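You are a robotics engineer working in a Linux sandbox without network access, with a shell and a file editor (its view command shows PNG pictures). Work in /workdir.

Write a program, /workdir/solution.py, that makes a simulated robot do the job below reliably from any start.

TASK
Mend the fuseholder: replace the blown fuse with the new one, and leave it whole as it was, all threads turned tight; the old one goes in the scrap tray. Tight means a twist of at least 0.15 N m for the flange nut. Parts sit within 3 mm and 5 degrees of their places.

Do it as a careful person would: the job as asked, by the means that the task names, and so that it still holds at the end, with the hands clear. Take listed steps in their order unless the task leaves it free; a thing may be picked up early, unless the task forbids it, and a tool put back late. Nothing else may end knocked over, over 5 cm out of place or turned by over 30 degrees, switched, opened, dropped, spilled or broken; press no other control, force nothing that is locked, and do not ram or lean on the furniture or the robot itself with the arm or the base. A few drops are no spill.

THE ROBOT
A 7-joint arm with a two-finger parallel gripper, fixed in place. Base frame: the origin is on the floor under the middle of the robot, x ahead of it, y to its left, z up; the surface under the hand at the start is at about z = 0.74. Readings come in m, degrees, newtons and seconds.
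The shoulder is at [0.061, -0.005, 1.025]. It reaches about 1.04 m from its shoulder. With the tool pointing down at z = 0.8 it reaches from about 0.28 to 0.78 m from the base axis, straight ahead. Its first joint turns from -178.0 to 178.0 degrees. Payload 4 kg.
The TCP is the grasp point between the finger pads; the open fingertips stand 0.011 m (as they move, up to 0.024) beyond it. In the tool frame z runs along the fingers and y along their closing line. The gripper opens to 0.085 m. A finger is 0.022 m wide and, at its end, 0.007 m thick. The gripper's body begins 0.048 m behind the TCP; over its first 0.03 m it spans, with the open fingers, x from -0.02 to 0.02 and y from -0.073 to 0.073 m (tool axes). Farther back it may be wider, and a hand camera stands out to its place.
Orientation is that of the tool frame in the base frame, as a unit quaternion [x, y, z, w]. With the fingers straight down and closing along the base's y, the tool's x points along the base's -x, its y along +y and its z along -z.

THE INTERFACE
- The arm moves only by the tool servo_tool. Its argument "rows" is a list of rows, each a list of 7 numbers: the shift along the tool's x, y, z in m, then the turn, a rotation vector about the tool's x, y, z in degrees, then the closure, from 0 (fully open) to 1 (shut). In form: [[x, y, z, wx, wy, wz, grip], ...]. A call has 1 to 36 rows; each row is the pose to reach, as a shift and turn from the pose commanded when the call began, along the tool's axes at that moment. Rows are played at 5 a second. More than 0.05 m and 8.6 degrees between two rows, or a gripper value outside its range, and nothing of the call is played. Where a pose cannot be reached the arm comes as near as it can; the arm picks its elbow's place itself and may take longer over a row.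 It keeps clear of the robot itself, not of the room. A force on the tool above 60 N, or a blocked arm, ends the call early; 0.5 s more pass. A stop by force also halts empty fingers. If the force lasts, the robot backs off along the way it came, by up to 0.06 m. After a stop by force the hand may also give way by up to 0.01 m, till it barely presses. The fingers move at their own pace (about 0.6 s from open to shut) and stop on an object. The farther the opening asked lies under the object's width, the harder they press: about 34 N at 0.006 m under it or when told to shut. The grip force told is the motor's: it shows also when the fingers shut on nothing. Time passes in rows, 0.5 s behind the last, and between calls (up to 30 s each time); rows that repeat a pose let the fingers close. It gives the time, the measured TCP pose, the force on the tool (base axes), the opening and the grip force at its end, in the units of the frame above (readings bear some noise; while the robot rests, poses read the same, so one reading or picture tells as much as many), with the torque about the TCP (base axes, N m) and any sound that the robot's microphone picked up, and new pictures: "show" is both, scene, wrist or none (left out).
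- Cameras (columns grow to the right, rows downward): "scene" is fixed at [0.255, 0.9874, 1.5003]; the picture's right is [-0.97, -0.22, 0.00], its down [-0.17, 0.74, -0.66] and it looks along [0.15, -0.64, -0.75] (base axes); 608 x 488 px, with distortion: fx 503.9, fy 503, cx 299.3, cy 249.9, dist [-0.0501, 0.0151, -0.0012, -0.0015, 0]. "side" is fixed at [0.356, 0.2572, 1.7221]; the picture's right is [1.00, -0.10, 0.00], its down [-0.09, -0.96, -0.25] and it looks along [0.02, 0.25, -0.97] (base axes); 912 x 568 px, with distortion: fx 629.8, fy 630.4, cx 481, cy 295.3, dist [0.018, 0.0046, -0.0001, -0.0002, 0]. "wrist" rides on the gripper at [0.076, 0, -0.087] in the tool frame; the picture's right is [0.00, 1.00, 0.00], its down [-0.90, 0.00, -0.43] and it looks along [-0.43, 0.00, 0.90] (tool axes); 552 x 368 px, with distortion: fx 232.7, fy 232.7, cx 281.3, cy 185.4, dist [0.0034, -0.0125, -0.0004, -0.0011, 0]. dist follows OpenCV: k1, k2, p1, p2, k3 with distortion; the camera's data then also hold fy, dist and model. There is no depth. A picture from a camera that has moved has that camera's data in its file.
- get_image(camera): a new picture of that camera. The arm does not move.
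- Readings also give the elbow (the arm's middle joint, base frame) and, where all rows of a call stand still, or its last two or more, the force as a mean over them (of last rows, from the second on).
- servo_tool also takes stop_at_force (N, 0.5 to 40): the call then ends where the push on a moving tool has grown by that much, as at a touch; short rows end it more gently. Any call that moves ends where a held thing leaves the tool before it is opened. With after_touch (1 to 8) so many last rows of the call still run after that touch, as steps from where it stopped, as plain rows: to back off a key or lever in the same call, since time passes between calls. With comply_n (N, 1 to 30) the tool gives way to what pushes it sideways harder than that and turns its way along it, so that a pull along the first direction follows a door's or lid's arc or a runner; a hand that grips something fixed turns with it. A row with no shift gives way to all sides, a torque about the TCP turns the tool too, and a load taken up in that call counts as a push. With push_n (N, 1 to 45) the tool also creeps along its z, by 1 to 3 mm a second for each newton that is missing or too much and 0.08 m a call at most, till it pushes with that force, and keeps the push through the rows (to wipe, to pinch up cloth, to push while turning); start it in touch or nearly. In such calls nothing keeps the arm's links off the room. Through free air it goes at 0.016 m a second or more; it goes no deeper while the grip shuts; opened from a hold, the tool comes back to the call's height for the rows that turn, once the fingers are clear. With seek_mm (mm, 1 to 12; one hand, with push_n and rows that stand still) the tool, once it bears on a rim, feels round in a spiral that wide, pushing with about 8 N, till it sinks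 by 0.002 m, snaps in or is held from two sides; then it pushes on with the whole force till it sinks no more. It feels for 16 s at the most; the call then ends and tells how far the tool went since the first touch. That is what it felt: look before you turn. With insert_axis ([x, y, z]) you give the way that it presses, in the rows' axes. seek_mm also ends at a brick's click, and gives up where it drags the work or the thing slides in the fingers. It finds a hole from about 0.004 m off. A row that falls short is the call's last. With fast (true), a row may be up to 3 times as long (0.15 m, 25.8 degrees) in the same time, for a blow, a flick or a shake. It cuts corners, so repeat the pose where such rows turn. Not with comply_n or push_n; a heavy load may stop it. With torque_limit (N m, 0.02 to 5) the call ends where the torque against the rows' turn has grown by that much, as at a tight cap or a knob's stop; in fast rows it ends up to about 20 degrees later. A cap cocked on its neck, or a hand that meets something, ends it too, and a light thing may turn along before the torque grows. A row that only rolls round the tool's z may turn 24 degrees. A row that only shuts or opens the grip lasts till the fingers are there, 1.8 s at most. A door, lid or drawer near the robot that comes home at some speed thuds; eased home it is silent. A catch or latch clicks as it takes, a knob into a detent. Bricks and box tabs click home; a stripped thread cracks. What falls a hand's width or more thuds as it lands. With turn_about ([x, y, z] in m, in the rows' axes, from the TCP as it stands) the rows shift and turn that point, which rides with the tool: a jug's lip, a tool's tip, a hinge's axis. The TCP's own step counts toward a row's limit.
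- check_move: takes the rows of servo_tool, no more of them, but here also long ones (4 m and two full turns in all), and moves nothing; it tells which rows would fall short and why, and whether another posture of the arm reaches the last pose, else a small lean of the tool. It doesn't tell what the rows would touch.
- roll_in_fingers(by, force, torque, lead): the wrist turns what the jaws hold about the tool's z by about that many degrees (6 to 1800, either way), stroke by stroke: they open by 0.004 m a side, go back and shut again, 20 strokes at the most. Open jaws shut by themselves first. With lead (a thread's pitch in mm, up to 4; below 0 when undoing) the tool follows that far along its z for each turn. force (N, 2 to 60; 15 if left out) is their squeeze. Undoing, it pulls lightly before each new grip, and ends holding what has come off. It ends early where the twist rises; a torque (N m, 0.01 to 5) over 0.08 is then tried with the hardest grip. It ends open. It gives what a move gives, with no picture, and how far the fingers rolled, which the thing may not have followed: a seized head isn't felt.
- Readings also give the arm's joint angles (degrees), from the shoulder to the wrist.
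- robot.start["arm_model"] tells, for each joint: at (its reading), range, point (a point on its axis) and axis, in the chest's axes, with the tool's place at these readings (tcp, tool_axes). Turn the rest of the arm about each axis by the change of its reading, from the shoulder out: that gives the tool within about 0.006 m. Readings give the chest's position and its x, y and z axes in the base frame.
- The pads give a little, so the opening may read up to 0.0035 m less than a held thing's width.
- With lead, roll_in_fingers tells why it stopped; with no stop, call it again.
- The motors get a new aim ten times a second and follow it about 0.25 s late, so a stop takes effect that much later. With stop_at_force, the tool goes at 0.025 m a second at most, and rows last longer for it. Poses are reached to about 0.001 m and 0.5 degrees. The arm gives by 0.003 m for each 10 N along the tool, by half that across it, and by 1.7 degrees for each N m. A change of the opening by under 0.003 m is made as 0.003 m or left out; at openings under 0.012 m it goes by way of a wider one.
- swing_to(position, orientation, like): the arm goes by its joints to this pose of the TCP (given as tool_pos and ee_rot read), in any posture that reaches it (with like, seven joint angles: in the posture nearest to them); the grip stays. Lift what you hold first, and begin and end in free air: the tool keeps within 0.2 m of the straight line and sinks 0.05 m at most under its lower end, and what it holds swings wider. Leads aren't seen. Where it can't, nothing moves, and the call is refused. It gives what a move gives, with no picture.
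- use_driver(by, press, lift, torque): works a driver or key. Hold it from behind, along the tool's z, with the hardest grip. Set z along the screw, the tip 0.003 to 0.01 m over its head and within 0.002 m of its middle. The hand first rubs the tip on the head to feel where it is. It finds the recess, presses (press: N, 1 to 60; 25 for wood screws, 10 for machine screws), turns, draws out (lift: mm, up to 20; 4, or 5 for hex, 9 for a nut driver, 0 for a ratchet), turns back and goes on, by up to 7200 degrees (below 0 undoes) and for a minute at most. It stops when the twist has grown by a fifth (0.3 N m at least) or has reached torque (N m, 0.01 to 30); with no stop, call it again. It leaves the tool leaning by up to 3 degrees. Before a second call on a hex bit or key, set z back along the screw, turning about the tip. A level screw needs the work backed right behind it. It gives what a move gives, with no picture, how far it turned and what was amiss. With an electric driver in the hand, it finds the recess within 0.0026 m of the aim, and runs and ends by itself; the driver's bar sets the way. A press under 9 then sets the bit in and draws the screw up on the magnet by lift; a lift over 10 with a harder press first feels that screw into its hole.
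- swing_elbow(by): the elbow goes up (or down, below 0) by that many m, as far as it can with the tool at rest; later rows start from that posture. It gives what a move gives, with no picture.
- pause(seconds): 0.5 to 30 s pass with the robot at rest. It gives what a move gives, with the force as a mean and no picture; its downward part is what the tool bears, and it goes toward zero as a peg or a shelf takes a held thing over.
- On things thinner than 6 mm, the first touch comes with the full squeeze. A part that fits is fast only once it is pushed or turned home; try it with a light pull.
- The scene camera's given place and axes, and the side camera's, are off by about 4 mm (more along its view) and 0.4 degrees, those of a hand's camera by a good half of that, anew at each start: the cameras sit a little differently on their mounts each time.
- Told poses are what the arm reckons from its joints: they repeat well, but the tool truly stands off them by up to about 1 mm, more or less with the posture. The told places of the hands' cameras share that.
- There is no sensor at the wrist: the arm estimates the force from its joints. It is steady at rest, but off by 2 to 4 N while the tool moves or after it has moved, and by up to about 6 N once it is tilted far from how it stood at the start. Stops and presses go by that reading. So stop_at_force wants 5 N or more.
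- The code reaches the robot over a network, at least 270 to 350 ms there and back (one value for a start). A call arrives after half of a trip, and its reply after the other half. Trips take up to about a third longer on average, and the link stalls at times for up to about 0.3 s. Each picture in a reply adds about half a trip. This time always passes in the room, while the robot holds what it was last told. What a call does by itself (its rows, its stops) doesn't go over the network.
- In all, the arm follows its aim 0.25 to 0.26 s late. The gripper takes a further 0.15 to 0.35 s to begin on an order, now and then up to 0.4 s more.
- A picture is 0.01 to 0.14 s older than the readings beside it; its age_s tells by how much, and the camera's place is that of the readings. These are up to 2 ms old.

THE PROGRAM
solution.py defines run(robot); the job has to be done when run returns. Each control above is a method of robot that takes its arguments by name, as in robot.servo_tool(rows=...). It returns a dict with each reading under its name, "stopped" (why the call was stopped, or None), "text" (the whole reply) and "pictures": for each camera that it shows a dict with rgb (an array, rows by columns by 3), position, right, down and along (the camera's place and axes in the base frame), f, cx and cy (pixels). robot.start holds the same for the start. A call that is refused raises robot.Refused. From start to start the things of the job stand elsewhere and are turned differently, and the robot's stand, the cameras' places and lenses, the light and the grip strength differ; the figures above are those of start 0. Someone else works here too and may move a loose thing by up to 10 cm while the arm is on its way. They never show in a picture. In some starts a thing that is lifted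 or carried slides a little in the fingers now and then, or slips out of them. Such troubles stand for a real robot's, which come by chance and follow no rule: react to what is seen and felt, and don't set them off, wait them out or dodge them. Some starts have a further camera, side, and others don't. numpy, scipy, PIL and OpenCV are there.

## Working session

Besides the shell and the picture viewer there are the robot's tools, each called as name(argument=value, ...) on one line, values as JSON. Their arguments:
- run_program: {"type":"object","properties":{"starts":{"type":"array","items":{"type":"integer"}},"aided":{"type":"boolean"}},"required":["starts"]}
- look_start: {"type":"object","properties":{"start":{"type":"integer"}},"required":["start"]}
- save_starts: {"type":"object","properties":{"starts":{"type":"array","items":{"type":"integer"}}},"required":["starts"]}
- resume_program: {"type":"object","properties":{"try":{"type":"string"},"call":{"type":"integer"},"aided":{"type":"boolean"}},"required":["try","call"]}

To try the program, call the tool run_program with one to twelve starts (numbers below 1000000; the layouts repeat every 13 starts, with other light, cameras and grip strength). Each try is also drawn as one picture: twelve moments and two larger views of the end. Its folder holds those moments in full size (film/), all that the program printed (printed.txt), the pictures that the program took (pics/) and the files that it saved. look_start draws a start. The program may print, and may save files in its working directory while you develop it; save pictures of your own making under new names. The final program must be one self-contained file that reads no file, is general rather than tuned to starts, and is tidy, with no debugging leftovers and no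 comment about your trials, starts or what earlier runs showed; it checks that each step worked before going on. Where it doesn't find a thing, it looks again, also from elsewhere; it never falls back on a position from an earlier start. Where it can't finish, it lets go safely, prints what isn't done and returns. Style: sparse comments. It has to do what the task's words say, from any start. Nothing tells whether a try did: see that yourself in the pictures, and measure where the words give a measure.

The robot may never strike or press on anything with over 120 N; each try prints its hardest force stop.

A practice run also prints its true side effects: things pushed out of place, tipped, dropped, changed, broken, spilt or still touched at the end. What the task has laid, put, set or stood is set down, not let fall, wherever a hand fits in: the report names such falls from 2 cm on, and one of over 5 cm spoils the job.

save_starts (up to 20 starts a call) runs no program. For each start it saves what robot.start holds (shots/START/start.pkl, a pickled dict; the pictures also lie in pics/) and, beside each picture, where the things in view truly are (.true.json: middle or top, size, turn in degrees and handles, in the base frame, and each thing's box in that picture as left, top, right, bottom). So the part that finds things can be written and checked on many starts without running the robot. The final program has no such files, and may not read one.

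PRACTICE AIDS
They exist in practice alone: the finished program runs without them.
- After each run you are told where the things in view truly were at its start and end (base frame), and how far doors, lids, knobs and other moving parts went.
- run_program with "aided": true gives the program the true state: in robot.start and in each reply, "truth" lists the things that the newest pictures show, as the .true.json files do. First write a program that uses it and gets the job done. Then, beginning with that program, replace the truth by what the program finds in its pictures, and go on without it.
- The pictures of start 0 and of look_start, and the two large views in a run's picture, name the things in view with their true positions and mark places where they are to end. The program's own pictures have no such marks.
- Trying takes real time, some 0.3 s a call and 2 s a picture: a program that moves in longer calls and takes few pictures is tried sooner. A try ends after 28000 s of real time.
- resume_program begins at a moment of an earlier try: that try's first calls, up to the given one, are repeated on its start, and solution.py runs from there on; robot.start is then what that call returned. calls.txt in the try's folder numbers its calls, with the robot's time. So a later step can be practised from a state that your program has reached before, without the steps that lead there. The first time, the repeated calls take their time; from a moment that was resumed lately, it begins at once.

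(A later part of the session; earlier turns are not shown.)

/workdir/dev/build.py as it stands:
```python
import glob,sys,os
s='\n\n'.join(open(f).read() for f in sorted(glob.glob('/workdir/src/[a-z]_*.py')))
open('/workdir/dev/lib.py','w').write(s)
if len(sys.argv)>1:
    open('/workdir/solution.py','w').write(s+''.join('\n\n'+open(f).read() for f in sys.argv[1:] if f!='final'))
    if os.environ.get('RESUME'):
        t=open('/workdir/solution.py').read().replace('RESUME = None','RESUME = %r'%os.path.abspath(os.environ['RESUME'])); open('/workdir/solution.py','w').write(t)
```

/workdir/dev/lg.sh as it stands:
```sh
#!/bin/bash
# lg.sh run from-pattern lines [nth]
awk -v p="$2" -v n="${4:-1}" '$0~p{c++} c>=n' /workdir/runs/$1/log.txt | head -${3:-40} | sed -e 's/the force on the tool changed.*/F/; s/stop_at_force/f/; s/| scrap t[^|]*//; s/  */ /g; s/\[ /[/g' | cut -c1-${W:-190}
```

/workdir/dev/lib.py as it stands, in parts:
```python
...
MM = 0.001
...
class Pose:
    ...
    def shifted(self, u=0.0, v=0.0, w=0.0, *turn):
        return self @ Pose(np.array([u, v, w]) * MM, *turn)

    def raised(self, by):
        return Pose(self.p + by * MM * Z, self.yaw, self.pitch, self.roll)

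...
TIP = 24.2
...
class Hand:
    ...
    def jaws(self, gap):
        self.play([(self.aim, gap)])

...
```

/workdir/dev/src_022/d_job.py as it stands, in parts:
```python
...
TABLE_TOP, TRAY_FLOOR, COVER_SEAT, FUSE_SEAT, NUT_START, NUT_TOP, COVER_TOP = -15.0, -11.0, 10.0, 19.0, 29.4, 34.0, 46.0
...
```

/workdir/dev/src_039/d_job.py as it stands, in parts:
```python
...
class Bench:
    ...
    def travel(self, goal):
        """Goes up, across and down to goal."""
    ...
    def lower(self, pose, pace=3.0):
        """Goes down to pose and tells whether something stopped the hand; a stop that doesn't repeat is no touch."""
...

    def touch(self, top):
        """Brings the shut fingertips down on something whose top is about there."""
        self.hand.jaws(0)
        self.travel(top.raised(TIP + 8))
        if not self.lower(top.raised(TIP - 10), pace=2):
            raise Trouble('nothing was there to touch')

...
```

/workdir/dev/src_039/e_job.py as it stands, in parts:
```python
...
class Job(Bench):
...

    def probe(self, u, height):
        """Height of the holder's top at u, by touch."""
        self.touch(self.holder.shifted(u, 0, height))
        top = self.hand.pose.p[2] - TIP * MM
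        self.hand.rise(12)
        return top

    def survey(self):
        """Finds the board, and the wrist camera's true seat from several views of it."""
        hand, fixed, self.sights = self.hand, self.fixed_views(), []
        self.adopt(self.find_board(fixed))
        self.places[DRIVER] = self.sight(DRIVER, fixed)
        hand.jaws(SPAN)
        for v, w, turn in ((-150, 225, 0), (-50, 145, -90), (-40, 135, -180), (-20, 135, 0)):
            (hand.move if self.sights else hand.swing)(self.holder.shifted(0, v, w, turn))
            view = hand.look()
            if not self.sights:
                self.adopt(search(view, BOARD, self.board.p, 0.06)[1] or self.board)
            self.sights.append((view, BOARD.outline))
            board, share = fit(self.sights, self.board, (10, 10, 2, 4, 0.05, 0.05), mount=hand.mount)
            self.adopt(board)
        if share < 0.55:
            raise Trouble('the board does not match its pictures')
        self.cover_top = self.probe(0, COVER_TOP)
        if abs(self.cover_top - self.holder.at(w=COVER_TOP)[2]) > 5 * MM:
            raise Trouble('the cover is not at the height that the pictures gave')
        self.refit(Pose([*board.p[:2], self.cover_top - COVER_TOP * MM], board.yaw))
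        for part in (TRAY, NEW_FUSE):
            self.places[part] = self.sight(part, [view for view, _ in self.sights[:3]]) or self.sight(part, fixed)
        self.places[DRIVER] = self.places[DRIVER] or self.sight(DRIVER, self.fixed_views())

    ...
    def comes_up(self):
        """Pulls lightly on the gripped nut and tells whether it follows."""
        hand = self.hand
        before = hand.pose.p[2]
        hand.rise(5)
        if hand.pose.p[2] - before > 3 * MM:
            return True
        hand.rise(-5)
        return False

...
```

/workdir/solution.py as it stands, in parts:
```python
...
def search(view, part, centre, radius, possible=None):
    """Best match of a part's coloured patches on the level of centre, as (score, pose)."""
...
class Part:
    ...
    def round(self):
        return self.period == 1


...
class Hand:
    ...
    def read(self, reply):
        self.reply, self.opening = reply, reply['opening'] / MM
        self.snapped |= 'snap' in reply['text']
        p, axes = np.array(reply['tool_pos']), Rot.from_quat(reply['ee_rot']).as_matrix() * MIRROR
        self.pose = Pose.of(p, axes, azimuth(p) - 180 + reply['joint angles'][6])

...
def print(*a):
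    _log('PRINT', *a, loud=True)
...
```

run_program(starts=[1003], aided=true)

```text
start 1003: the program ran to its end; ended at 974 s after 322 calls; force stops 0; side effects: none; picture: runs/040_start1003/film.png
truly, at the start (base frame, m): new fuse middle [0.315, 0.581, 0.747], turned -103.0 degrees; flange nut middle [0.555, 0.485, 0.784], turned -45.0 degrees; flange nut middle [0.598, 0.441, 0.784], turned -45.0 degrees; amber cover middle [0.576, 0.463, 0.783], turned -45.0 degrees; blown fuse middle [0.576, 0.463, 0.781], turned -45.0 degrees; scrap tray top [0.685, 0.251, 0.744], turned -35.0 degrees
truly, at the end (base frame, m): new fuse middle [0.577, 0.463, 0.781], turned -45.0 degrees; flange nut middle [0.555, 0.485, 0.784], turned -8.0 degrees; flange nut middle [0.598, 0.441, 0.784], turned -7.0 degrees; amber cover middle [0.576, 0.463, 0.783], turned -45.0 degrees; blown fuse middle [0.686, 0.25, 0.751], turned -36.0 degrees; scrap tray top [0.685, 0.251, 0.744], turned -35.0 degrees; nut driver middle [0.803, 0.371, 0.807], turned -45.0 degrees; scrap tray middle [0.685, 0.251, 0.751], turned -35.0 degrees; leaflet middle [0.795, 0.643, 0.873], turned -33.0 degrees
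0 troubles, 0 seeks; The fuseholder is mended.
```

```bash
cd /workdir && cp dev/sol_039.py solution.py; grep -n -m1 -B6 -A9 "> probe" runs/040_start1003/log.txt | sed -e 's/  */ /g' | cut -c1-170; python - <<'E'
import glob,re,numpy as np
d=[]
for f in sorted(glob.glob('runs/0[2-4][0-9]_*/log.txt')):
    if int(f[5:8])<27: continue
    L=open(f).read().split('\n')
    for i,l in enumerate(L):
        if '< probe' in l:
            z=float(re.search(r'at \[\s*\S+\s+\S+\s+(\S+)',L[i-2]).group(1)); d.append((round(z-24.2-46,1),float(l.split()[-1]),f[5:-8])); break
a=np.array([x[:2] for x in d]); print(len(d),a.mean(0),a.std(0)); print(sorted(d)[:4],sorted(d)[-4:]); print(np.sort(a[:,1])[[0,1,2,-3,-2,-1]])
E
```

```text
16- 19.1 fit 3 from [ -0. 0. 0. 360. -0. -0.] to [ 0. -0.1 1.3 360. -0. -0. ] share 0.93
17- 24.3 #11 20 [] at [ 0.3 -22.7 134.1 -23.6 0. 0. ] err [ 0.2 -0.4 -0.7] F [-0.1 0.9 0.8] Mz 0.18 op 85.1 gf 0.1 el 1.24 J 48/59/20/76 
18- 25.8 #12 3 [] at [ 0.2 -19.9 135. -0. 0. 0.1] err [ 0.2 -0.1 -0. ] F [-0.8 0.9 2.4] Mz 0.43 op 85.1 gf 0.1 el 1.24 J 46/59/15/98 
19- 26.8 #13 1 ['show'] at [ 0.2 -20. 135.2 -0.3 0. 0.1] err [ 0.2 -0.2 0.2] F [-0.6 1. 2.5] Mz 0.4 op 85.1 gf 0.0 el 1.24 J 46/59/15/98 
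20- 26.8 LOOK 4 new fus [-267.8 -101.6 -20.6] y-58 t0 | flange [-30.1 -0.2 17.4] y-0 t0 | flange [31.5 -1. 17.4] y-0 t0 | amber c [ 0.4 -1. 4.4] y-0 t0 | blown f [ 0.4 -1
21- 26.8 fit 4 from [ -0. 0. 0. 360. -0. -0.] to [ 0.2 -0.1 0.8 359.9 -0. -0. ] share 0.95
22: 26.8 > probe 0 46.0
23- 29.1 #14 1 [] at [ 0.1 -19.9 134.2 -0.2 0. 0.1] err [ 0. 0. -0.1] F [-0.6 1. 2.5] Mz 0.39 op 0.0 gf 34.7 el 1.24 J 46/59/15/98 
24- 31.0 #15 5 [] at [-0.7 -0.2 77.8 -0. -0. -0.1] err [-0.6 0.3 -0.4] F [-0.2 0.6 1.2] Mz 0.08 op 0.0 gf 33.8 el 1.20 J 45/66/14/97 
25- 34.1 #16 10 ['stop_at_force'] at [-0.5 -0.8 65.2 -0. -0. -0.1] err [-0.9 -0.2 5. ] F [-1.3 0.1 1.7] Mz 0.2 op 0.0 gf 33.0 el 1.19 J 46/66/14/98 stopped in row 10: F; 
26- 35.9 #17 3 ['stop_at_force'] at [-0.4 0.2 65.2 -0. 0. 0. ] err [-0.1 0.4 5. ] F [-1.6 0.4 0.8] Mz 0.18 op 0.0 gf 33.2 el 1.19 J 45/66/14/98 stopped in row 3: F; the c
27- 37.1 #18 2 [] at [ 0.3 -0.1 77. -0.2 0. 0. ] err [ 0.3 -0.7 -0.2] F [-1.3 0.8 -1.3] Mz 0.01 op 0.0 gf 34.6 el 1.20 J 45/66/14/97 
28- 37.1 < probe 0.8025
29- 37.1 fit 4 from [ -0. 0. -5. 360. 0. 0.] to [ 0. 0. -5. 360. -0. -0.] share 0.95
30- 37.1 > sight TRAY
31- 37.1 < sight [225.6 -72.5 -15. 189. 0. 0. ]
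91 [0.08571429 0.80087802] [1.91216875e+00 3.54190672e-04]
[(-5.0, 0.8025, '040_start1003'), (-4.3, 0.8009, '033_start137'), (-3.6, 0.8007, '038_start107'), (-3.5, 0.8007, '036_start107')] [(3.4, 0.8011, '036_start102'), (4.3, 0.8007, '037_start153'), (4.5, 0.8006, '033_start145'), (4.7, 0.8012, '033_start144')]
[0.8    0.8001 0.8003 0.8017 0.8017 0.8025]
```

```bash
cd /workdir && grep -h "< probe\|HOLD\|LETGO\|END" runs/040_start1003/log.txt | sed -e 's/  */ /g' | cut -c1-120; python - <<'E'
import glob,re,numpy as np
R=[]
for f in sorted(glob.glob('runs/0[2-4][0-9]_*/log.txt')):
    if int(f[5:8])<27: continue
    t=open(f).read()
    p=[float(x) for x in re.findall(r'< probe (\S+)',t)]
    m=re.search(r'mount \[(.*?)\]',t)
    if len(p)==4: R.append(p+[float(x) for x in m.group(1).split()[:3]])
R=np.array(R); R[:,:4]*=1000
np.set_printoptions(precision=2,suppress=True)
print(len(R),R.mean(0),R.std(0)); D=R[:,1:4]-R[:,:1]; print(D.mean(0),D.std(0),D.min(0),D.max(0)); print(R[np.argsort(R[:,0])][[0,1,2,-3,-2,-1]])
E
```

```text
 37.1 < probe 0.8025
 57.5 LETGO cover [ 0.3 -140.4 -15.5 0. 0. 0. ]
 250.1 LETGO left nut [-139.6 -139.8 -17.1 0. -0. -0.1]
 431.1 LETGO right nut [ 119.8 -200.6 -16.2 0. 0. 0. ]
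 455.4 HOLD blown fuse true-believed [-0.2 -0.1 -1.9] tilt 1
 461.3 LETGO blown fuse [228.4 -72.8 -11. 9.3 -0.1 0.3]
 484.6 HOLD new fuse true-believed [ 0.5 -0.2 -1.1] tilt 0
 492.0 HOLD new fuse true-believed [-0.2 0.1 -2.1] tilt 0
 498.8 LETGO new fuse [ 0.8 0.4 18.8 0. -0.1 0. ]
 538.7 LETGO left nut [-30.3 -0.3 29.3 -30.1 -0.4 -0.3]
 717.7 < probe 0.7902
 746.0 LETGO right nut [ 29.9 0.1 29.9 -30. 0.1 0. ]
 926.0 < probe 0.7903
 940.2 HOLD cover true-believed [ 0.5 -0.5 -1.8] tilt 0
 944.9 HOLD cover true-believed [ 0.8 -0.9 -1.8] tilt 0
 952.7 LETGO cover [ 0.4 -0.1 10.4 -0.1 -0.1 -0.1]
 971.7 < probe 0.8026
 974.0 END holder [576.5 463.7 756.5 -45.1 0. 0. ] mount [-2. 0.6 -6.7 0. -0.1 -0.1] cpu 9
44 [800.86 788.62 788.61 800.85  -0.23   0.07  -0.17] [0.41 0.42 0.42 0.44 1.54 1.12 2.65]
[-12.24 -12.25  -0.01] [0.22 0.21 0.2 ] [-12.8 -12.7  -0.5] [-11.6 -11.7   0.5]
[[800.  787.9 787.9 800.2   0.6   0.5  -1.9]
 [800.1 787.7 788.  800.2   1.4   0.4  -2.9]
 [800.3 788.  788.3 800.3   1.   -1.8  -1.2]
 [801.4 788.8 789.1 801.2   0.9   1.5   0.7]
 [801.6 789.4 789.5 801.6  -1.6  -1.3  -0. ]
 [802.5 790.2 790.3 802.6  -2.    0.6  -6.7]]
```

```bash
cd /workdir && python - <<'E'
def sub(f,a,b):
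    f='src/'+f; s=open(f).read(); assert s.count(a)==1,(f,a,s.count(a)); open(f,'w').write(s.replace(a,b))
sub('d_job.py','''    def touch(self, top):
        """Brings the shut fingertips down on something whose top is about there."""
        self.hand.jaws(0)
        self.travel(top.raised(TIP + 8))
        if not self.lower(top.raised(TIP - 10), pace=2):''','''    def touch(self, top, doubt=8):
        """Brings the shut fingertips down on something whose top is about there."""
        self.hand.jaws(0)
        self.travel(top.raised(TIP + doubt))
        if not self.lower(top.raised(TIP - doubt - 2), pace=2):''')
sub('e_job.py','''    def probe(self, u, height):
        """Height of the holder's top at u, by touch."""
        self.touch(self.holder.shifted(u, 0, height))''','''    def probe(self, u, height, doubt=8):
        """Height of the holder's top at u, by touch."""
        self.touch(self.holder.shifted(u, 0, height), doubt)''')
sub('e_job.py','''self.cover_top = self.probe(0, COVER_TOP)
        if abs(self.cover_top - self.holder.at(w=COVER_TOP)[2]) > 5 * MM:''','''self.cover_top = self.probe(0, COVER_TOP, doubt=15)
        if abs(self.cover_top - self.holder.at(w=COVER_TOP)[2]) > 11 * MM:''')
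E
cat > dev/audit.py <<'E'
import glob,re,numpy as np,collections,sys
S=collections.defaultdict(list)
num=r'\s*(-?[\d.]+)'
def at(l): return [float(x) for x in re.search(r'at \[(.*?)\]',l).group(1).split()]
def err(l): return [float(x) for x in re.search(r'err \[(.*?)\]',l).group(1).split()]
def op(l): return float(re.search(r' op (\S+)',l).group(1))
for pat in sys.argv[1:]:
  for f in sorted(glob.glob('/workdir/runs/%s/log.txt'%pat)):
    L=open(f).read().split('\n'); step=''; tag=f.split('/')[-2]
    def add(k,v): S[k].append((round(v,2),tag))
    for i,l in enumerate(L):
        w=l.split()
        if len(w)>2 and w[1]=='>' and w[2] in 'survey take_cover_off take_nut_off scrap_old_fuse fit_new_fuse start_nut tighten put_cover_on'.split(): step=w[2]
        if '> probe 0' in l and step=='survey':
            add('survey share',float(L[i-1].split()[-1]))
        if '< take_cover_off' in l and 'share' in L[i-1]: add('refit share',float(L[i-1].split()[-1]))
        if '< grasp' in l:
            j=i
            while '> grasp' not in L[j]: j-=1
            add('grasp op '+re.sub('LEFT_|RIGHT_','',L[j].split()[3]),op(L[i-1]))
        if '< comes_up' in l:
            j=i
            while '> comes_up' not in L[j]: j-=1
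            add('comes_up %s %s'%(step,w[-1]),at(L[j+1])[2]-at(L[j-1])[2])
        if 'LETGO' in l and step in('fit_new_fuse','start_nut','put_cover_on'):
            v=[float(x) for x in re.search(r'\[(.*?)\]',l).group(1).split()]
            if abs(v[1])<10: add('seat z '+step,v[2]-{'fit_new_fuse':19,'start_nut':29.4,'put_cover_on':10}[step])
        if '< wedges False' in l:
            j=i
            while '> wedges' not in L[j]: j-=1
            o=[op(x) for x in L[j+1:i-1] if '#' in x]; add('free spread',max(o)-min(min(o),10.2)); add('wedge dz',max(err(x)[2] for x in L[j+1:i-1] if '#' in x))
        if '< tighten' in l:
            j=i;n=0
            while '> tighten' not in L[j]: j-=1; n+='> wedges' in L[j]
            add('wedge count',n)
        if '< take_nut_off' in l:
            j=i;n=0
            while '> take_nut_off' not in L[j]: j-=1; n+='> comes_up' in L[j]
            add('pulls',n)
        if '< spot' in l and 'None' not in l and 'share' in L[i-1]: add('spot share '+re.sub('LEFT_|RIGHT_','',w[3]),float(L[i-1].split()[-1]))
        if '< insert' in l:
            j=i;n=0
            while '< fetch' not in L[j]: j-=1; n+='> check_hold' in L[j]
            add('insert tries '+step,n)
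for k in sorted(S):
    v=sorted(S[k]); a=np.array([x[0] for x in v])
    print('%-32s n%4d  min %6.2f  p5 %6.2f  med %6.2f  p95 %6.2f  max %6.2f  %s %s'%(k,len(a),a[0],*np.percentile(a,[5,50,95]),a[-1],v[0][1],v[-1][1]))
E
python dev/audit.py '027*' '032*' '033*' '037*' '040*' | sed 's/_start/_/g'
```

```text
comes_up start_nut False         n  90  min   0.00  p5   0.00  med   0.00  p95   0.10  max   0.10  027_102 037_159
comes_up take_nut_off False      n 576  min   0.00  p5   0.00  med   0.00  p95   0.10  max   0.10  027_102 040_1003
comes_up take_nut_off True       n  96  min   3.40  p5   3.70  med   4.70  p95   5.62  max   6.30  027_105 037_158
free spread                      n 449  min   0.00  p5   0.00  med   0.00  p95   0.00  max   0.00  027_102 040_1003
grasp op COVER                   n 106  min  43.00  p5  43.00  med  43.20  p95  43.70  max  43.70  032_127 037_140
grasp op FUSE_ON_SIDE            n   1  min  32.00  p5  32.00  med  32.00  p95  32.00  max  32.00  033_147 033_147
grasp op NEW_FUSE                n  48  min  21.80  p5  21.90  med  22.00  p95  22.10  max  22.40  032_128 027_106
grasp op NUT                     n 102  min   9.90  p5   9.90  med  10.00  p95  10.10  max  10.50  027_103 027_111
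grasp op NUT_ON_BACK             n   1  min  12.80  p5  12.80  med  12.80  p95  12.80  max  12.80  033_143 033_143
grasp op NUT_ON_CORNER           n   2  min  10.00  p5  10.08  med  10.80  p95  11.52  max  11.60  033_143 033_142
grasp op OLD_FUSE                n  50  min  21.80  p5  21.90  med  22.00  p95  22.10  max  22.10  032_128 040_1003
insert tries fit_new_fuse        n  45  min   1.00  p5   1.00  med   1.00  p95   1.80  max   3.00  027_102 027_109
insert tries put_cover_on        n  42  min   1.00  p5   1.00  med   1.00  p95   1.00  max   1.00  027_102 040_1003
insert tries start_nut           n  90  min   1.00  p5   1.00  med   1.00  p95   1.00  max   2.00  027_102 040_1003
pulls                            n  96  min   0.00  p5   0.00  med   7.00  p95   7.00  max   7.00  033_137 040_1003
refit share                      n  48  min   0.90  p5   0.91  med   0.93  p95   0.94  max   0.94  032_122 040_1003
seat z fit_new_fuse              n  45  min  -0.30  p5  -0.20  med   0.10  p95   2.96  max   5.00  032_133 032_129
seat z put_cover_on              n  42  min  -0.10  p5   0.01  med   0.75  p95   1.50  max   1.70  037_151 037_159
seat z start_nut                 n  90  min  -0.70  p5  -0.50  med  -0.20  p95   0.25  max   1.40  037_156 032_135
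spot share COVER                 n  77  min   0.14  p5   0.46  med   0.97  p95   1.00  max   1.00  033_141 037_159
spot share FUSE_ON_SIDE          n  90  min   0.12  p5   0.30  med   0.37  p95   0.60  max   0.68  033_148 033_147
spot share NEW_FUSE              n  63  min   0.33  p5   0.39  med   0.89  p95   0.91  max   0.94  033_147 027_111
spot share NUT                   n 120  min   0.52  p5   0.57  med   0.65  p95   0.81  max   0.87  037_156 033_137
spot share NUT_ON_BACK           n   8  min   0.85  p5   0.86  med   0.88  p95   1.00  max   1.00  033_142 033_142
spot share NUT_ON_CORNER         n   5  min   0.35  p5   0.35  med   0.39  p95   0.58  max   0.62  033_142 033_142
spot share NUT_ON_FLAT           n   4  min   0.17  p5   0.17  med   0.22  p95   0.41  max   0.44  033_142 033_142
spot share OLD_FUSE              n   2  min   0.30  p5   0.32  med   0.54  p95   0.76  max   0.78  033_146 033_146
spot share TRAY                  n 168  min   0.69  p5   0.70  med   1.00  p95   1.00  max   1.00  032_129 040_1003
survey share                     n  49  min   0.90  p5   0.91  med   0.94  p95   0.95  max   0.97  032_122 033_139
wedge count                      n  90  min   3.00  p5   6.00  med   6.00  p95   6.00  max   6.00  032_132 040_1003
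wedge dz                         n 449  min  -1.20  p5  -0.40  med   0.20  p95   0.70  max   1.00  032_135 037_140
```

```bash
cd /workdir && sed -i 's/if hand.pose.p\[2\] - before > 3 \* MM:/if hand.pose.p[2] - before > 2 * MM:/' src/e_job.py && grep -n "before > " src/e_job.py; cat dev/exp4.py; python dev/build.py dev/tail.py dev/exp4.py
```

```text
99:        if hand.pose.p[2] - before > 2 * MM:
_rng = None
_p2 = Hand.play
_budget = {}
def _inject(self, steps, pivot=None, **kw):
    global _rng
    if _rng is None: _rng = np.random.default_rng(int(self.robot.start['pictures']['wrist']['rgb'].sum()))
    h = self.held
    if h and not kw and pivot is None and len(steps) >= 5 and h in (COVER, OLD_FUSE, NEW_FUSE, LEFT_NUT, RIGHT_NUT) and h.name not in _budget and sum(_budget.values()) < 4 and _rng.random() < ODDS.get(h.name, .2):
        _budget[h.name] = 1
        j = _rng.integers(1, len(steps) - 1)
        self.held = None
        _p2(self, steps[:j] + [(p, h.width + 10) for p, _ in (steps[j:] + steps[-1:] * 2)[:3]])
        _log('INJECT', h.name, _rel(self.thing()), loud=True)
        _p2(self, [(self.aim, 0)] * 3, show='both')
        _log('  TRUTH', _truth(self.reply))
        raise Dropped(f'the {h.name} slipped out')
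    return _p2(self, steps, pivot, **kw)
ODDS = {'cover': .12, 'blown fuse': .3, 'new fuse': .3, 'left nut': .3, 'right nut': .3}
Hand.play = _inject
```

run_program(starts=[160,161,162,163,164,165,166,167,168,169,170,171], aided=true)

```text
start 160: the program ran to its end; ended at 1051 s after 359 calls; force stops 0; side effects: none; picture: runs/041_start160/film.png
truly, at the start (base frame, m): new fuse middle [0.29, 0.69, 0.747], turned -165.0 degrees; flange nut middle [0.519, 0.52, 0.784], turned -45.0 degrees; flange nut middle [0.563, 0.477, 0.784], turned -45.0 degrees; amber cover middle [0.541, 0.498, 0.783], turned -45.0 degrees; blown fuse middle [0.541, 0.498, 0.781], turned -45.0 degrees; scrap tray top [0.592, 0.3, 0.744], turned -11.0 degrees; scrap tray middle [0.592, 0.3, 0.751], turned -11.0 degrees
truly, at the end (base frame, m): new fuse middle [0.541, 0.498, 0.781], turned 135.0 degrees; flange nut middle [0.519, 0.52, 0.784], turned -2.0 degrees; flange nut middle [0.563, 0.477, 0.784], turned -2.0 degrees; amber cover middle [0.541, 0.498, 0.783], turned -45.0 degrees; blown fuse middle [0.592, 0.301, 0.751], turned -10.0 degrees; scrap tray top [0.593, 0.301, 0.744], turned -11.0 degrees; scrap tray middle [0.593, 0.301, 0.751], turned -11.0 degrees; nut driver middle [0.767, 0.406, 0.807], turned -45.0 degrees; leaflet middle [0.8, 0.651, 0.873], turned -38.0 degrees
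2 troubles, 1 seeks; The fuseholder is mended.

start 161: the program ran to its end; ended at 955 s after 346 calls; force stops 0; side effects: none; picture: runs/041_start161/film.png
truly, at the start (base frame, m): new fuse middle [0.55, 0.341, 0.747], turned 136.0 degrees; flange nut middle [0.585, 0.1, 0.784], turned -90.0 degrees; flange nut middle [0.585, 0.039, 0.784], turned -90.0 degrees; amber cover middle [0.585, 0.07, 0.783], turned -90.0 degrees; blown fuse middle [0.585, 0.07, 0.781], turned -90.0 degrees; scrap tray top [0.458, -0.119, 0.744], turned -65.0 degrees; scrap tray middle [0.458, -0.119, 0.751], turned -65.0 degrees
truly, at the end (base frame, m): new fuse middle [0.585, 0.07, 0.781], turned 90.0 degrees; flange nut middle [0.585, 0.1, 0.784], turned -47.0 degrees; flange nut middle [0.585, 0.04, 0.784], turned -49.0 degrees; amber cover middle [0.585, 0.07, 0.783], turned -90.0 degrees; blown fuse middle [0.457, -0.116, 0.751], turned -65.0 degrees; scrap tray top [0.458, -0.119, 0.744], turned -65.0 degrees; nut driver middle [0.68, -0.155, 0.807], turned -90.0 degrees; scrap tray middle [0.458, -0.119, 0.751], turned -65.0 degrees; leaflet middle [0.937, -0.015, 0.873], turned -101.0 degrees
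1 troubles, 0 seeks; The fuseholder is mended.

start 162: the program ran to its end; ended at 1171 s after 425 calls; force stops 0; side effects: none; picture: runs/041_start162/film.png
truly, at the start (base frame, m): new fuse middle [0.375, -0.208, 0.747], turned -63.0 degrees; flange nut middle [0.585, -0.1, 0.784], turned -90.0 degrees; flange nut middle [0.585, -0.161, 0.784], turned -90.0 degrees; amber cover middle [0.585, -0.13, 0.783], turned -90.0 degrees; blown fuse middle [0.585, -0.13, 0.781], turned -90.0 degrees; scrap tray top [0.453, -0.367, 0.744], turned -105.0 degrees; nut driver middle [0.68, -0.355, 0.807], turned -90.0 degrees; scrap tray middle [0.453, -0.367, 0.751], turned -105.0 degrees; leaflet middle [0.755, -0.067, 0.873], turned -88.0 degrees
truly, at the end (base frame, m): new fuse middle [0.585, -0.13, 0.781], turned -90.0 degrees; flange nut middle [0.585, -0.1, 0.784], turned -47.0 degrees; flange nut middle [0.585, -0.161, 0.784], turned 13.0 degrees; amber cover middle [0.585, -0.13, 0.783], turned -90.0 degrees; blown fuse middle [0.454, -0.366, 0.751], turned -105.0 degrees; scrap tray top [0.454, -0.367, 0.744], turned -105.0 degrees; leaflet middle [0.755, -0.067, 0.873], turned -88.0 degrees; nut driver middle [0.68, -0.355, 0.807], turned -90.0 degrees; scrap tray middle [0.454, -0.367, 0.751], turned -105.0 degrees
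4 troubles, 3 seeks; The fuseholder is mended.

start 163: the program ran to its end; ended at 4065 s after 1145 calls; force stops 0; side effects: none; picture: runs/041_start163/film.png
truly, at the start (base frame, m): new fuse middle [0.421, 0.626, 0.747], turned 4.0 degrees; flange nut middle [0.449, 0.449, 0.784], turned -45.0 degrees; flange nut middle [0.492, 0.406, 0.784], turned -45.0 degrees; amber cover middle [0.47, 0.428, 0.783], turned -45.0 degrees; blown fuse middle [0.47, 0.428, 0.781], turned -45.0 degrees; scrap tray top [0.607, 0.2, 0.744], turned -40.0 degrees; scrap tray middle [0.607, 0.2, 0.751], turned -40.0 degrees; nut driver middle [0.697, 0.336, 0.807], turned -45.0 degrees
truly, at the end (base frame, m): new fuse middle [0.471, 0.428, 0.781], turned -45.0 degrees; flange nut middle [0.449, 0.449, 0.784], turned -5.0 degrees; flange nut middle [0.492, 0.406, 0.784], turned -125.0 degrees; amber cover middle [0.47, 0.428, 0.783], turned -45.0 degrees; blown fuse middle [0.606, 0.202, 0.751], turned -40.0 degrees; scrap tray top [0.607, 0.2, 0.744], turned -40.0 degrees; nut driver middle [0.697, 0.336, 0.807], turned -45.0 degrees; scrap tray middle [0.607, 0.2, 0.751], turned -40.0 degrees; leaflet middle [0.759, 0.536, 0.873], turned -32.0 degrees
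6 troubles, 52 seeks; The fuseholder is mended.

start 164: the program ran to its end; ended at 1283 s after 460 calls; force stops 0; side effects: none; picture: runs/041_start164/film.png
truly, at the start (base frame, m): new fuse middle [0.371, 0.348, 0.747], turned -23.0 degrees; flange nut middle [0.585, 0.1, 0.784], turned -90.0 degrees; flange nut middle [0.585, 0.039, 0.784], turned -90.0 degrees; amber cover middle [0.585, 0.07, 0.783], turned -90.0 degrees; blown fuse middle [0.585, 0.07, 0.781], turned -90.0 degrees; scrap tray top [0.558, -0.17, 0.744], turned -99.0 degrees; scrap tray middle [0.558, -0.17, 0.751], turned -99.0 degrees; nut driver middle [0.68, -0.155, 0.807], turned -90.0 degrees
truly, at the end (base frame, m): new fuse middle [0.586, 0.07, 0.781], turned -90.0 degrees; flange nut middle [0.585, 0.101, 0.784], turned -49.0 degrees; flange nut middle [0.585, 0.039, 0.784], turned -48.0 degrees; amber cover middle [0.585, 0.07, 0.783], turned -90.0 degrees; blown fuse middle [0.558, -0.17, 0.751], turned 65.0 degrees; scrap tray top [0.558, -0.17, 0.744], turned -99.0 degrees; leaflet middle [0.792, 0.185, 0.873], turned -71.0 degrees; nut driver middle [0.68, -0.155, 0.807], turned -90.0 degrees; scrap tray middle [0.558, -0.17, 0.751], turned -99.0 degrees
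3 troubles, 5 seeks; The fuseholder is mended.

start 165: the program ran to its end; ended at 978 s after 351 calls; force stops 0; side effects: none; picture: runs/041_start165/film.png
truly, at the start (base frame, m): new fuse middle [0.231, 0.511, 0.747], turned 32.0 degrees; flange nut middle [0.378, 0.52, 0.784], turned -45.0 degrees; flange nut middle [0.421, 0.477, 0.784], turned -45.0 degrees; amber cover middle [0.4, 0.498, 0.783], turned -45.0 degrees; blown fuse middle [0.4, 0.498, 0.781], turned -45.0 degrees; scrap tray top [0.538, 0.3, 0.744], turned -22.0 degrees; scrap tray middle [0.538, 0.3, 0.751], turned -22.0 degrees; nut driver middle [0.626, 0.406, 0.807], turned -45.0 degrees
truly, at the end (base frame, m): new fuse middle [0.4, 0.498, 0.781], turned -45.0 degrees; flange nut middle [0.378, 0.52, 0.784], turned -4.0 degrees; flange nut middle [0.421, 0.477, 0.784], turned -6.0 degrees; amber cover middle [0.4, 0.498, 0.783], turned -45.0 degrees; blown fuse middle [0.536, 0.302, 0.751], turned -22.0 degrees; scrap tray top [0.538, 0.3, 0.744], turned -22.0 degrees; nut driver middle [0.626, 0.406, 0.807], turned -45.0 degrees; scrap tray middle [0.538, 0.3, 0.751], turned -22.0 degrees; leaflet middle [0.689, 0.635, 0.873], turned -33.0 degrees
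1 troubles, 0 seeks; The fuseholder is mended.

start 166: the program ran to its end; ended at 1709 s after 599 calls; force stops 0; side effects: none; picture: runs/041_start166/film.png
truly, at the start (base frame, m): new fuse middle [0.286, 0.652, 0.747], turned -158.0 degrees; flange nut middle [0.484, 0.555, 0.784], turned -45.0 degrees; flange nut middle [0.527, 0.512, 0.784], turned -45.0 degrees; amber cover middle [0.506, 0.534, 0.783], turned -45.0 degrees; blown fuse middle [0.506, 0.534, 0.781], turned -45.0 degrees; scrap tray top [0.664, 0.33, 0.744], turned -33.0 degrees
truly, at the end (base frame, m): new fuse middle [0.506, 0.534, 0.781], turned 135.0 degrees; flange nut middle [0.484, 0.555, 0.784], turned 0.0 degrees; flange nut middle [0.527, 0.512, 0.784], turned -3.0 degrees; amber cover middle [0.506, 0.534, 0.783], turned 135.0 degrees; blown fuse middle [0.659, 0.324, 0.751], turned -18.0 degrees; scrap tray top [0.664, 0.33, 0.744], turned -33.0 degrees; nut driver middle [0.732, 0.442, 0.807], turned -45.0 degrees; scrap tray middle [0.664, 0.33, 0.751], turned -33.0 degrees; leaflet middle [0.706, 0.754, 0.873], turned -62.0 degrees
6 troubles, 13 seeks; The fuseholder is mended.

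start 167: the program ran to its end; ended at 1260 s after 431 calls; force stops 0; side effects: none; picture: runs/041_start167/film.png
truly, at the start (base frame, m): new fuse middle [0.393, 0.008, 0.747], turned 77.0 degrees; flange nut middle [0.585, 0.0, 0.784], turned -90.0 degrees; flange nut middle [0.585, -0.061, 0.784], turned -90.0 degrees; amber cover middle [0.585, -0.03, 0.783], turned -90.0 degrees; blown fuse middle [0.585, -0.03, 0.781], turned -90.0 degrees; scrap tray top [0.489, -0.25, 0.744], turned -84.0 degrees; scrap tray middle [0.489, -0.25, 0.751], turned -84.0 degrees; nut driver middle [0.68, -0.255, 0.807], turned -90.0 degrees; leaflet middle [0.794, 0.098, 0.873], turned -70.0 degrees
truly, at the end (base frame, m): new fuse middle [0.585, -0.03, 0.781], turned 90.0 degrees; flange nut middle [0.585, 0.001, 0.784], turned -110.0 degrees; flange nut middle [0.585, -0.06, 0.784], turned 132.0 degrees; amber cover middle [0.585, -0.03, 0.783], turned -90.0 degrees; blown fuse middle [0.489, -0.249, 0.751], turned -84.0 degrees; scrap tray top [0.489, -0.25, 0.744], turned -84.0 degrees; leaflet middle [0.794, 0.098, 0.873], turned -70.0 degrees; nut driver middle [0.68, -0.255, 0.807], turned -90.0 degrees; scrap tray middle [0.489, -0.25, 0.751], turned -84.0 degrees
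4 troubles, 3 seeks; The fuseholder is mended.

start 168: the program ran to its end; ended at 1189 s after 403 calls; force stops 0; side effects: none; picture: runs/041_start168/film.png
truly, at the start (base frame, m): new fuse middle [0.46, 0.289, 0.747], turned -93.0 degrees; flange nut middle [0.59, 0.449, 0.784], turned -45.0 degrees; flange nut middle [0.633, 0.406, 0.784], turned -45.0 degrees; amber cover middle [0.612, 0.428, 0.783], turned -45.0 degrees; blown fuse middle [0.612, 0.428, 0.781], turned -45.0 degrees; scrap tray top [0.688, 0.163, 0.744], turned -37.0 degrees; scrap tray middle [0.688, 0.163, 0.751], turned -37.0 degrees
truly, at the end (base frame, m): new fuse middle [0.611, 0.428, 0.781], turned -45.0 degrees; flange nut middle [0.59, 0.449, 0.784], turned 58.0 degrees; flange nut middle [0.633, 0.406, 0.784], turned -8.0 degrees; amber cover middle [0.612, 0.428, 0.783], turned -45.0 degrees; blown fuse middle [0.687, 0.164, 0.751], turned -37.0 degrees; scrap tray top [0.689, 0.163, 0.744], turned -37.0 degrees; nut driver middle [0.838, 0.336, 0.807], turned -45.0 degrees; leaflet middle [0.738, 0.674, 0.873], turned -48.0 degrees; scrap tray middle [0.689, 0.163, 0.751], turned -37.0 degrees
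3 troubles, 2 seeks; The fuseholder is mended.

start 169: the program ran to its end; ended at 1517 s after 522 calls; force stops 0; side effects: none; picture: runs/041_start169/film.png
truly, at the start (base frame, m): new fuse middle [0.316, 0.624, 0.747], turned -154.0 degrees; flange nut middle [0.413, 0.485, 0.784], turned -45.0 degrees; flange nut middle [0.456, 0.442, 0.784], turned -45.0 degrees; amber cover middle [0.435, 0.463, 0.783], turned -45.0 degrees; blown fuse middle [0.435, 0.463, 0.781], turned -45.0 degrees; scrap tray top [0.588, 0.244, 0.744], turned -36.0 degrees
truly, at the end (base frame, m): new fuse middle [0.435, 0.464, 0.781], turned 135.0 degrees; flange nut middle [0.413, 0.485, 0.784], turned 178.0 degrees; flange nut middle [0.456, 0.442, 0.784], turned -2.0 degrees; amber cover middle [0.435, 0.463, 0.783], turned -45.0 degrees; blown fuse middle [0.587, 0.245, 0.751], turned -36.0 degrees; scrap tray top [0.588, 0.244, 0.744], turned -36.0 degrees; nut driver middle [0.661, 0.371, 0.807], turned -45.0 degrees; scrap tray middle [0.588, 0.244, 0.751], turned -36.0 degrees; leaflet middle [0.684, 0.691, 0.873], turned -60.0 degrees
3 troubles, 9 seeks; The fuseholder is mended.

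start 170: the program ran to its end; ended at 1188 s after 410 calls; force stops 0; side effects: none; picture: runs/041_start170/film.png
truly, at the start (base frame, m): new fuse middle [0.329, 0.654, 0.747], turned -35.0 degrees; flange nut middle [0.519, 0.449, 0.784], turned -45.0 degrees; flange nut middle [0.563, 0.406, 0.784], turned -45.0 degrees; amber cover middle [0.541, 0.428, 0.783], turned -45.0 degrees; blown fuse middle [0.541, 0.428, 0.781], turned -45.0 degrees; scrap tray top [0.67, 0.22, 0.744], turned -29.0 degrees
truly, at the end (base frame, m): new fuse middle [0.541, 0.427, 0.781], turned -45.0 degrees; flange nut middle [0.519, 0.449, 0.784], turned -2.0 degrees; flange nut middle [0.563, 0.406, 0.784], turned 59.0 degrees; amber cover middle [0.541, 0.428, 0.783], turned -45.0 degrees; blown fuse middle [0.671, 0.22, 0.751], turned -29.0 degrees; scrap tray top [0.67, 0.22, 0.744], turned -29.0 degrees; nut driver middle [0.767, 0.336, 0.807], turned -45.0 degrees; leaflet middle [0.681, 0.666, 0.873], turned -53.0 degrees; scrap tray middle [0.67, 0.22, 0.751], turned -29.0 degrees
3 troubles, 3 seeks; The fuseholder is mended.

start 171: the program ran to its end; ended at 966 s after 335 calls; force stops 0; side effects: none; picture: runs/041_start171/film.png
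truly, at the start (base frame, m): new fuse middle [0.314, 0.581, 0.747], turned -103.0 degrees; flange nut middle [0.555, 0.485, 0.784], turned -45.0 degrees; flange nut middle [0.598, 0.442, 0.784], turned -45.0 degrees; amber cover middle [0.576, 0.463, 0.783], turned -45.0 degrees; blown fuse middle [0.576, 0.463, 0.781], turned -45.0 degrees; scrap tray top [0.685, 0.251, 0.744], turned -35.0 degrees; scrap tray middle [0.685, 0.251, 0.751], turned -35.0 degrees
truly, at the end (base frame, m): new fuse middle [0.576, 0.463, 0.781], turned -45.0 degrees; flange nut middle [0.555, 0.485, 0.784], turned -4.0 degrees; flange nut middle [0.598, 0.442, 0.784], turned -5.0 degrees; amber cover middle [0.576, 0.463, 0.783], turned -45.0 degrees; blown fuse middle [0.685, 0.25, 0.751], turned -35.0 degrees; scrap tray top [0.685, 0.251, 0.744], turned -35.0 degrees; nut driver middle [0.803, 0.371, 0.807], turned -45.0 degrees; scrap tray middle [0.685, 0.251, 0.751], turned -35.0 degrees; leaflet middle [0.795, 0.643, 0.873], turned -33.0 degrees
1 troubles, 0 seeks; The fuseholder is mended.
```

```bash
cd /workdir; cat runs/041*/loud.txt | grep -c INJECT; grep -v "> seek" runs/041_start163/loud.txt | sed -e 's/  */ /g; s/ 0\. 0\. *\]/]/' | cut -c1-90 | awk 'NR<=26 || NR>62' | head -50; grep TRUTH runs/041_start163/log.txt | sed -e 's/  */ /g' | cut -c1-260
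```

```text
29
 46.8 INJECT cover [ 0. 0.3 25.2 -0.3 -0. -0. ]
 48.8 ! fetch Dropped the cover slipped out
 48.8 PRINT Trouble: the cover slipped out
 702.3 INJECT right nut [30.6 0.2 44.2 29.8 0.2 0.2]
 704.3 ! insert Dropped the right nut slipped out
 704.3 PRINT Trouble: the right nut slipped out
 716.2 ! grasp Trouble the right nut was not gripped squarely
 716.2 PRINT Trouble: the right nut was not gripped squarely
 751.2 < seek NUT_ON_FLAT [ 14.8 -109.2 -15. 305.4]
 800.3 < seek RIGHT_NUT [ 8.5 -45.8 0. 45.2]
 849.4 < seek NUT_ON_FLAT [ 15.3 -109.7 -15. 310.2]
 898.1 < seek RIGHT_NUT [ 8.3 -45.9 0. 45.2]
 947.3 < seek NUT_ON_FLAT [ 15.3 -109.5 -15. 310.1]
 997.7 < seek NUT_ON_FLAT [ 15.4 -109.6 -15. 311.]
 997.7 > drag RIGHT_NUT NUT_ON_FLAT
1061.2 < seek NUT_ON_FLAT [ 15.7 -111.5 -15. 311.2]
1110.7 < seek NUT_ON_FLAT [ 15.7 -111.6 -15. 311.6]
1110.7 > drag RIGHT_NUT NUT_ON_FLAT
1173.0 < seek NUT_ON_CORNER [ 18.2 -112.3 -15. 322.]
1222.1 < seek NUT_ON_CORNER [ 18.2 -112.1 -15. 322.7]
1222.1 > drag RIGHT_NUT NUT_ON_CORNER
1284.9 < seek NUT_ON_CORNER [ 18.7 -109.8 -15. 325.4]
1333.7 < seek NUT_ON_CORNER [ 18.8 -109.9 -15. 332.4]
1333.7 > drag RIGHT_NUT NUT_ON_CORNER
1395.9 < seek NUT_ON_FLAT [ 22.6 -104.9 -15. 332.8]
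1446.0 < seek NUT_ON_CORNER [ 23.4 -102.1 -15. 330.1]
2977.3 < seek NUT_ON_CORNER [ 15.2 -108.9 -15. 341.6]
3027.3 < seek NUT_ON_FLAT [ 16.4 -105.9 -15. 342.5]
3027.3 > drag RIGHT_NUT NUT_ON_FLAT
3058.5 ! fetch Trouble the right nut could not be taken
3058.5 PRINT Trouble: the right nut could not be taken
3092.8 < seek NUT_ON_CORNER [ 16.6 -103.4 -15. 345.8]
3141.7 < seek NUT_ON_CORNER [ 17. -103.5 -15. 343.9]
3141.7 > drag RIGHT_NUT NUT_ON_CORNER
3172.8 ! drag Trouble nothing was there to touch
3172.8 PRINT Trouble: nothing was there to touch
3207.7 < seek NUT_ON_FLAT [ 16.8 -113.5 -15. 344.9]
3254.8 < seek NUT_ON_CORNER [ 15.7 -116.5 -15. 343.2]
3254.8 > drag RIGHT_NUT NUT_ON_CORNER
3315.4 < seek NUT_ON_CORNER [ 17.2 -107.3 -15. 354.8]
3364.7 < seek NUT_ON_FLAT [ 16.9 -110.1 -15. 355.]
3364.7 > drag RIGHT_NUT NUT_ON_FLAT
3425.1 < seek NUT_ON_CORNER [ 16.3 -107.6 -15. 361.9]
3474.9 < seek NUT_ON_CORNER [ 16.3 -107.6 -15. 361.3]
3474.9 > drag RIGHT_NUT NUT_ON_CORNER
3538.0 < seek NUT_ON_FLAT [ 13.6 -107.4 -15. 366.1]
3586.6 < seek NUT_ON_FLAT [ 13.3 -107.3 -15. 365.4]
3586.6 > drag RIGHT_NUT NUT_ON_FLAT
3649.4 < seek NUT_ON_CORNER [ 12.1 -101.7 -15. 379.4]
3697.9 < seek NUT_ON_FLAT [ 11.9 -99.7 -15. 375.4]
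 48.8 TRUTH new fus [-174.2 106. -14.8] y49 t0 | flange [-29.5 0.3 23.2] y-0 t0 | flange [31.3 0.1 23.2] y-0 t0 | amber c [ 0.2 0.2 11.2] y-0 t0 | blown f [ 0.2 0.2 19.2] y-0 t0 | scrap t [258.1 -64.8 -14.8] y5 t0
 704.3 TRUTH new fus [ 0.4 0.8 19.2] y0 t0 | flange [-30. -0. 23.2] y40 t0 | flange [ 15.5 -108.8 -16.8] y-52 t103 | amber c [ 0.1 -139.9 -14.8] y0 t0 | blown f [255.8 -62.8 -10.8] y5 t0 | scrap t [257.9 -63.5 -14.8] y5 t0
```

```bash
cd /workdir && for n in 1 3; do W=150 dev/lg.sh 041_start163 "> drag" 9 $n | grep -v "^$" | sed -e 's/ err \[[^]]*\]//; s/ Mz.*//' ; done; grep -v "> seek" runs/041_start163/loud.txt | sed -e 's/  */ /g; s/ 0\. 0\. *\]/]/' | cut -c1-90 | tail -9; grep -h "> drag" runs/041_start1{60,61,62,64,65,66,67,68,69,70,71}/loud.txt | cut -c8- | sort | uniq -c;  grep -h "PRINT Trouble" runs/041*/loud.txt | grep -v slipped | cut -c22- | sort | uniq -c
```

```text
 997.7 > drag RIGHT_NUT NUT_ON_FLAT
1019.3 #324 1 [] at [14.7 -109.3 83.9 40.1 -0.2 -0.2] F [-0.8 0.1 1.2]
1022.0 #325 9 [] at [13.5 -106.6 30.1 0. 0.1 -0.1] F [-1.7 0.5 2.1]
1024.5 #326 10 ['f'] at [13.3 -106.4 21.1 0.1 0.1 -0.1] F [0.5 -0.3 2.4]
1026.2 #327 5 ['f'] at [13.1 -105. 20.8 0.1 0. 0. ] F [0.6 0.4 2.6]
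1028.7 #328 8 [] at [0.5 -85.2 17.3 0.1 0.1 -0.1] F [-1.9 -0.8 -0.7]
1030.1 #329 3 [] at [0.8 -84.9 37.6 0.1 0.1 -0. ] F [0.1 0.4 0.5]
1030.1 < drag None
1031.8 #330 1 [] at [0.6 -84.8 37.7 0.1 0.1 -0. ] F [0.2 0.4 0.5]
1222.1 > drag RIGHT_NUT NUT_ON_CORNER
1242.3 #382 1 [] at [18.3 -111.8 84.8 40. 0.1 0.1] F [-1.2 0.5 1.1]
1245.0 #383 9 [] at [16.3 -108.4 30.5 -0.2 0.1 0.1] F [-1.3 0.3 1.6]
1247.4 #384 10 ['f'] at [16.7 -108.6 21.9 -0.2 0. 0.1] F [-1. 0.9 2.8]
1249.0 #385 5 ['f'] at [17.3 -107.1 21.8 -0.1 0.1 0.1] F [-1. 0. 2.9]
1251.5 #386 8 [] at [10. -83.8 19. 0.4 -0.2 -0.2] F [-1.5 0.4 1.3]
1252.9 #387 3 [] at [10.2 -84. 39.2 0.1 -0. -0.1] F [-2.4 0.5 0.5]
1252.9 < drag None
1254.5 #388 1 [] at [10.2 -84.1 38.9 0.1 -0. -0.1] F [-2.3 0.5 0.3]
3586.6 > drag RIGHT_NUT NUT_ON_FLAT
3649.4 < seek NUT_ON_CORNER [ 12.1 -101.7 -15. 379.4]
3697.9 < seek NUT_ON_FLAT [ 11.9 -99.7 -15. 375.4]
3697.9 > drag RIGHT_NUT NUT_ON_FLAT
3759.6 < seek NUT_ON_CORNER [ 7.9 -96.1 -15. 379.2]
3759.6 > drag RIGHT_NUT NUT_ON_CORNER
3797.6 > drag RIGHT_NUT RIGHT_NUT
4065.1 PRINT The fuseholder is mended.
4065.1 END holder [470.2 427.7 754.8 -45.2] mount [-2.1 -0.4 0.2 0.4 0.2 -0.2] cpu 1187
      2 > drag LEFT_NUT LEFT_NUT
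      2 > drag LEFT_NUT NUT_ON_CORNER
      2 > drag LEFT_NUT NUT_ON_FLAT
      4 > drag NEW_FUSE FUSE_ON_SIDE
      2 > drag NEW_FUSE NEW_FUSE
      1 > drag OLD_FUSE FUSE_ON_BACK
      1 > drag OLD_FUSE OLD_FUSE
      1 > drag RIGHT_NUT NUT_ON_CORNER
      1 > drag RIGHT_NUT NUT_ON_FLAT
      3 > drag RIGHT_NUT RIGHT_NUT
      3  nothing was there to touch
      1  the left nut was not gripped squarely
      2  the right nut could not be taken
      2  the right nut was not gripped squarely
```

```bash
cd /workdir && python dev/build.py final && cp solution.py dev/sol_042.py && cp -r src dev/src_042 && python -c "import solution" && diff dev/sol_039.py solution.py
```

```text
604c604
<     def touch(self, top):
---
>     def touch(self, top, doubt=8):
607,608c607,608
<         self.travel(top.raised(TIP + 8))
<         if not self.lower(top.raised(TIP - 10), pace=2):
---
>         self.travel(top.raised(TIP + doubt))
>         if not self.lower(top.raised(TIP - doubt - 2), pace=2):
867c867
<     def probe(self, u, height):
---
>     def probe(self, u, height, doubt=8):
869c869
<         self.touch(self.holder.shifted(u, 0, height))
---
>         self.touch(self.holder.shifted(u, 0, height), doubt)
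890,891c890,891
<         self.cover_top = self.probe(0, COVER_TOP)
<         if abs(self.cover_top - self.holder.at(w=COVER_TOP)[2]) > 5 * MM:
---
>         self.cover_top = self.probe(0, COVER_TOP, doubt=15)
>         if abs(self.cover_top - self.holder.at(w=COVER_TOP)[2]) > 11 * MM:
935c935
<         if hand.pose.p[2] - before > 3 * MM:
---
>         if hand.pose.p[2] - before > 2 * MM:
```

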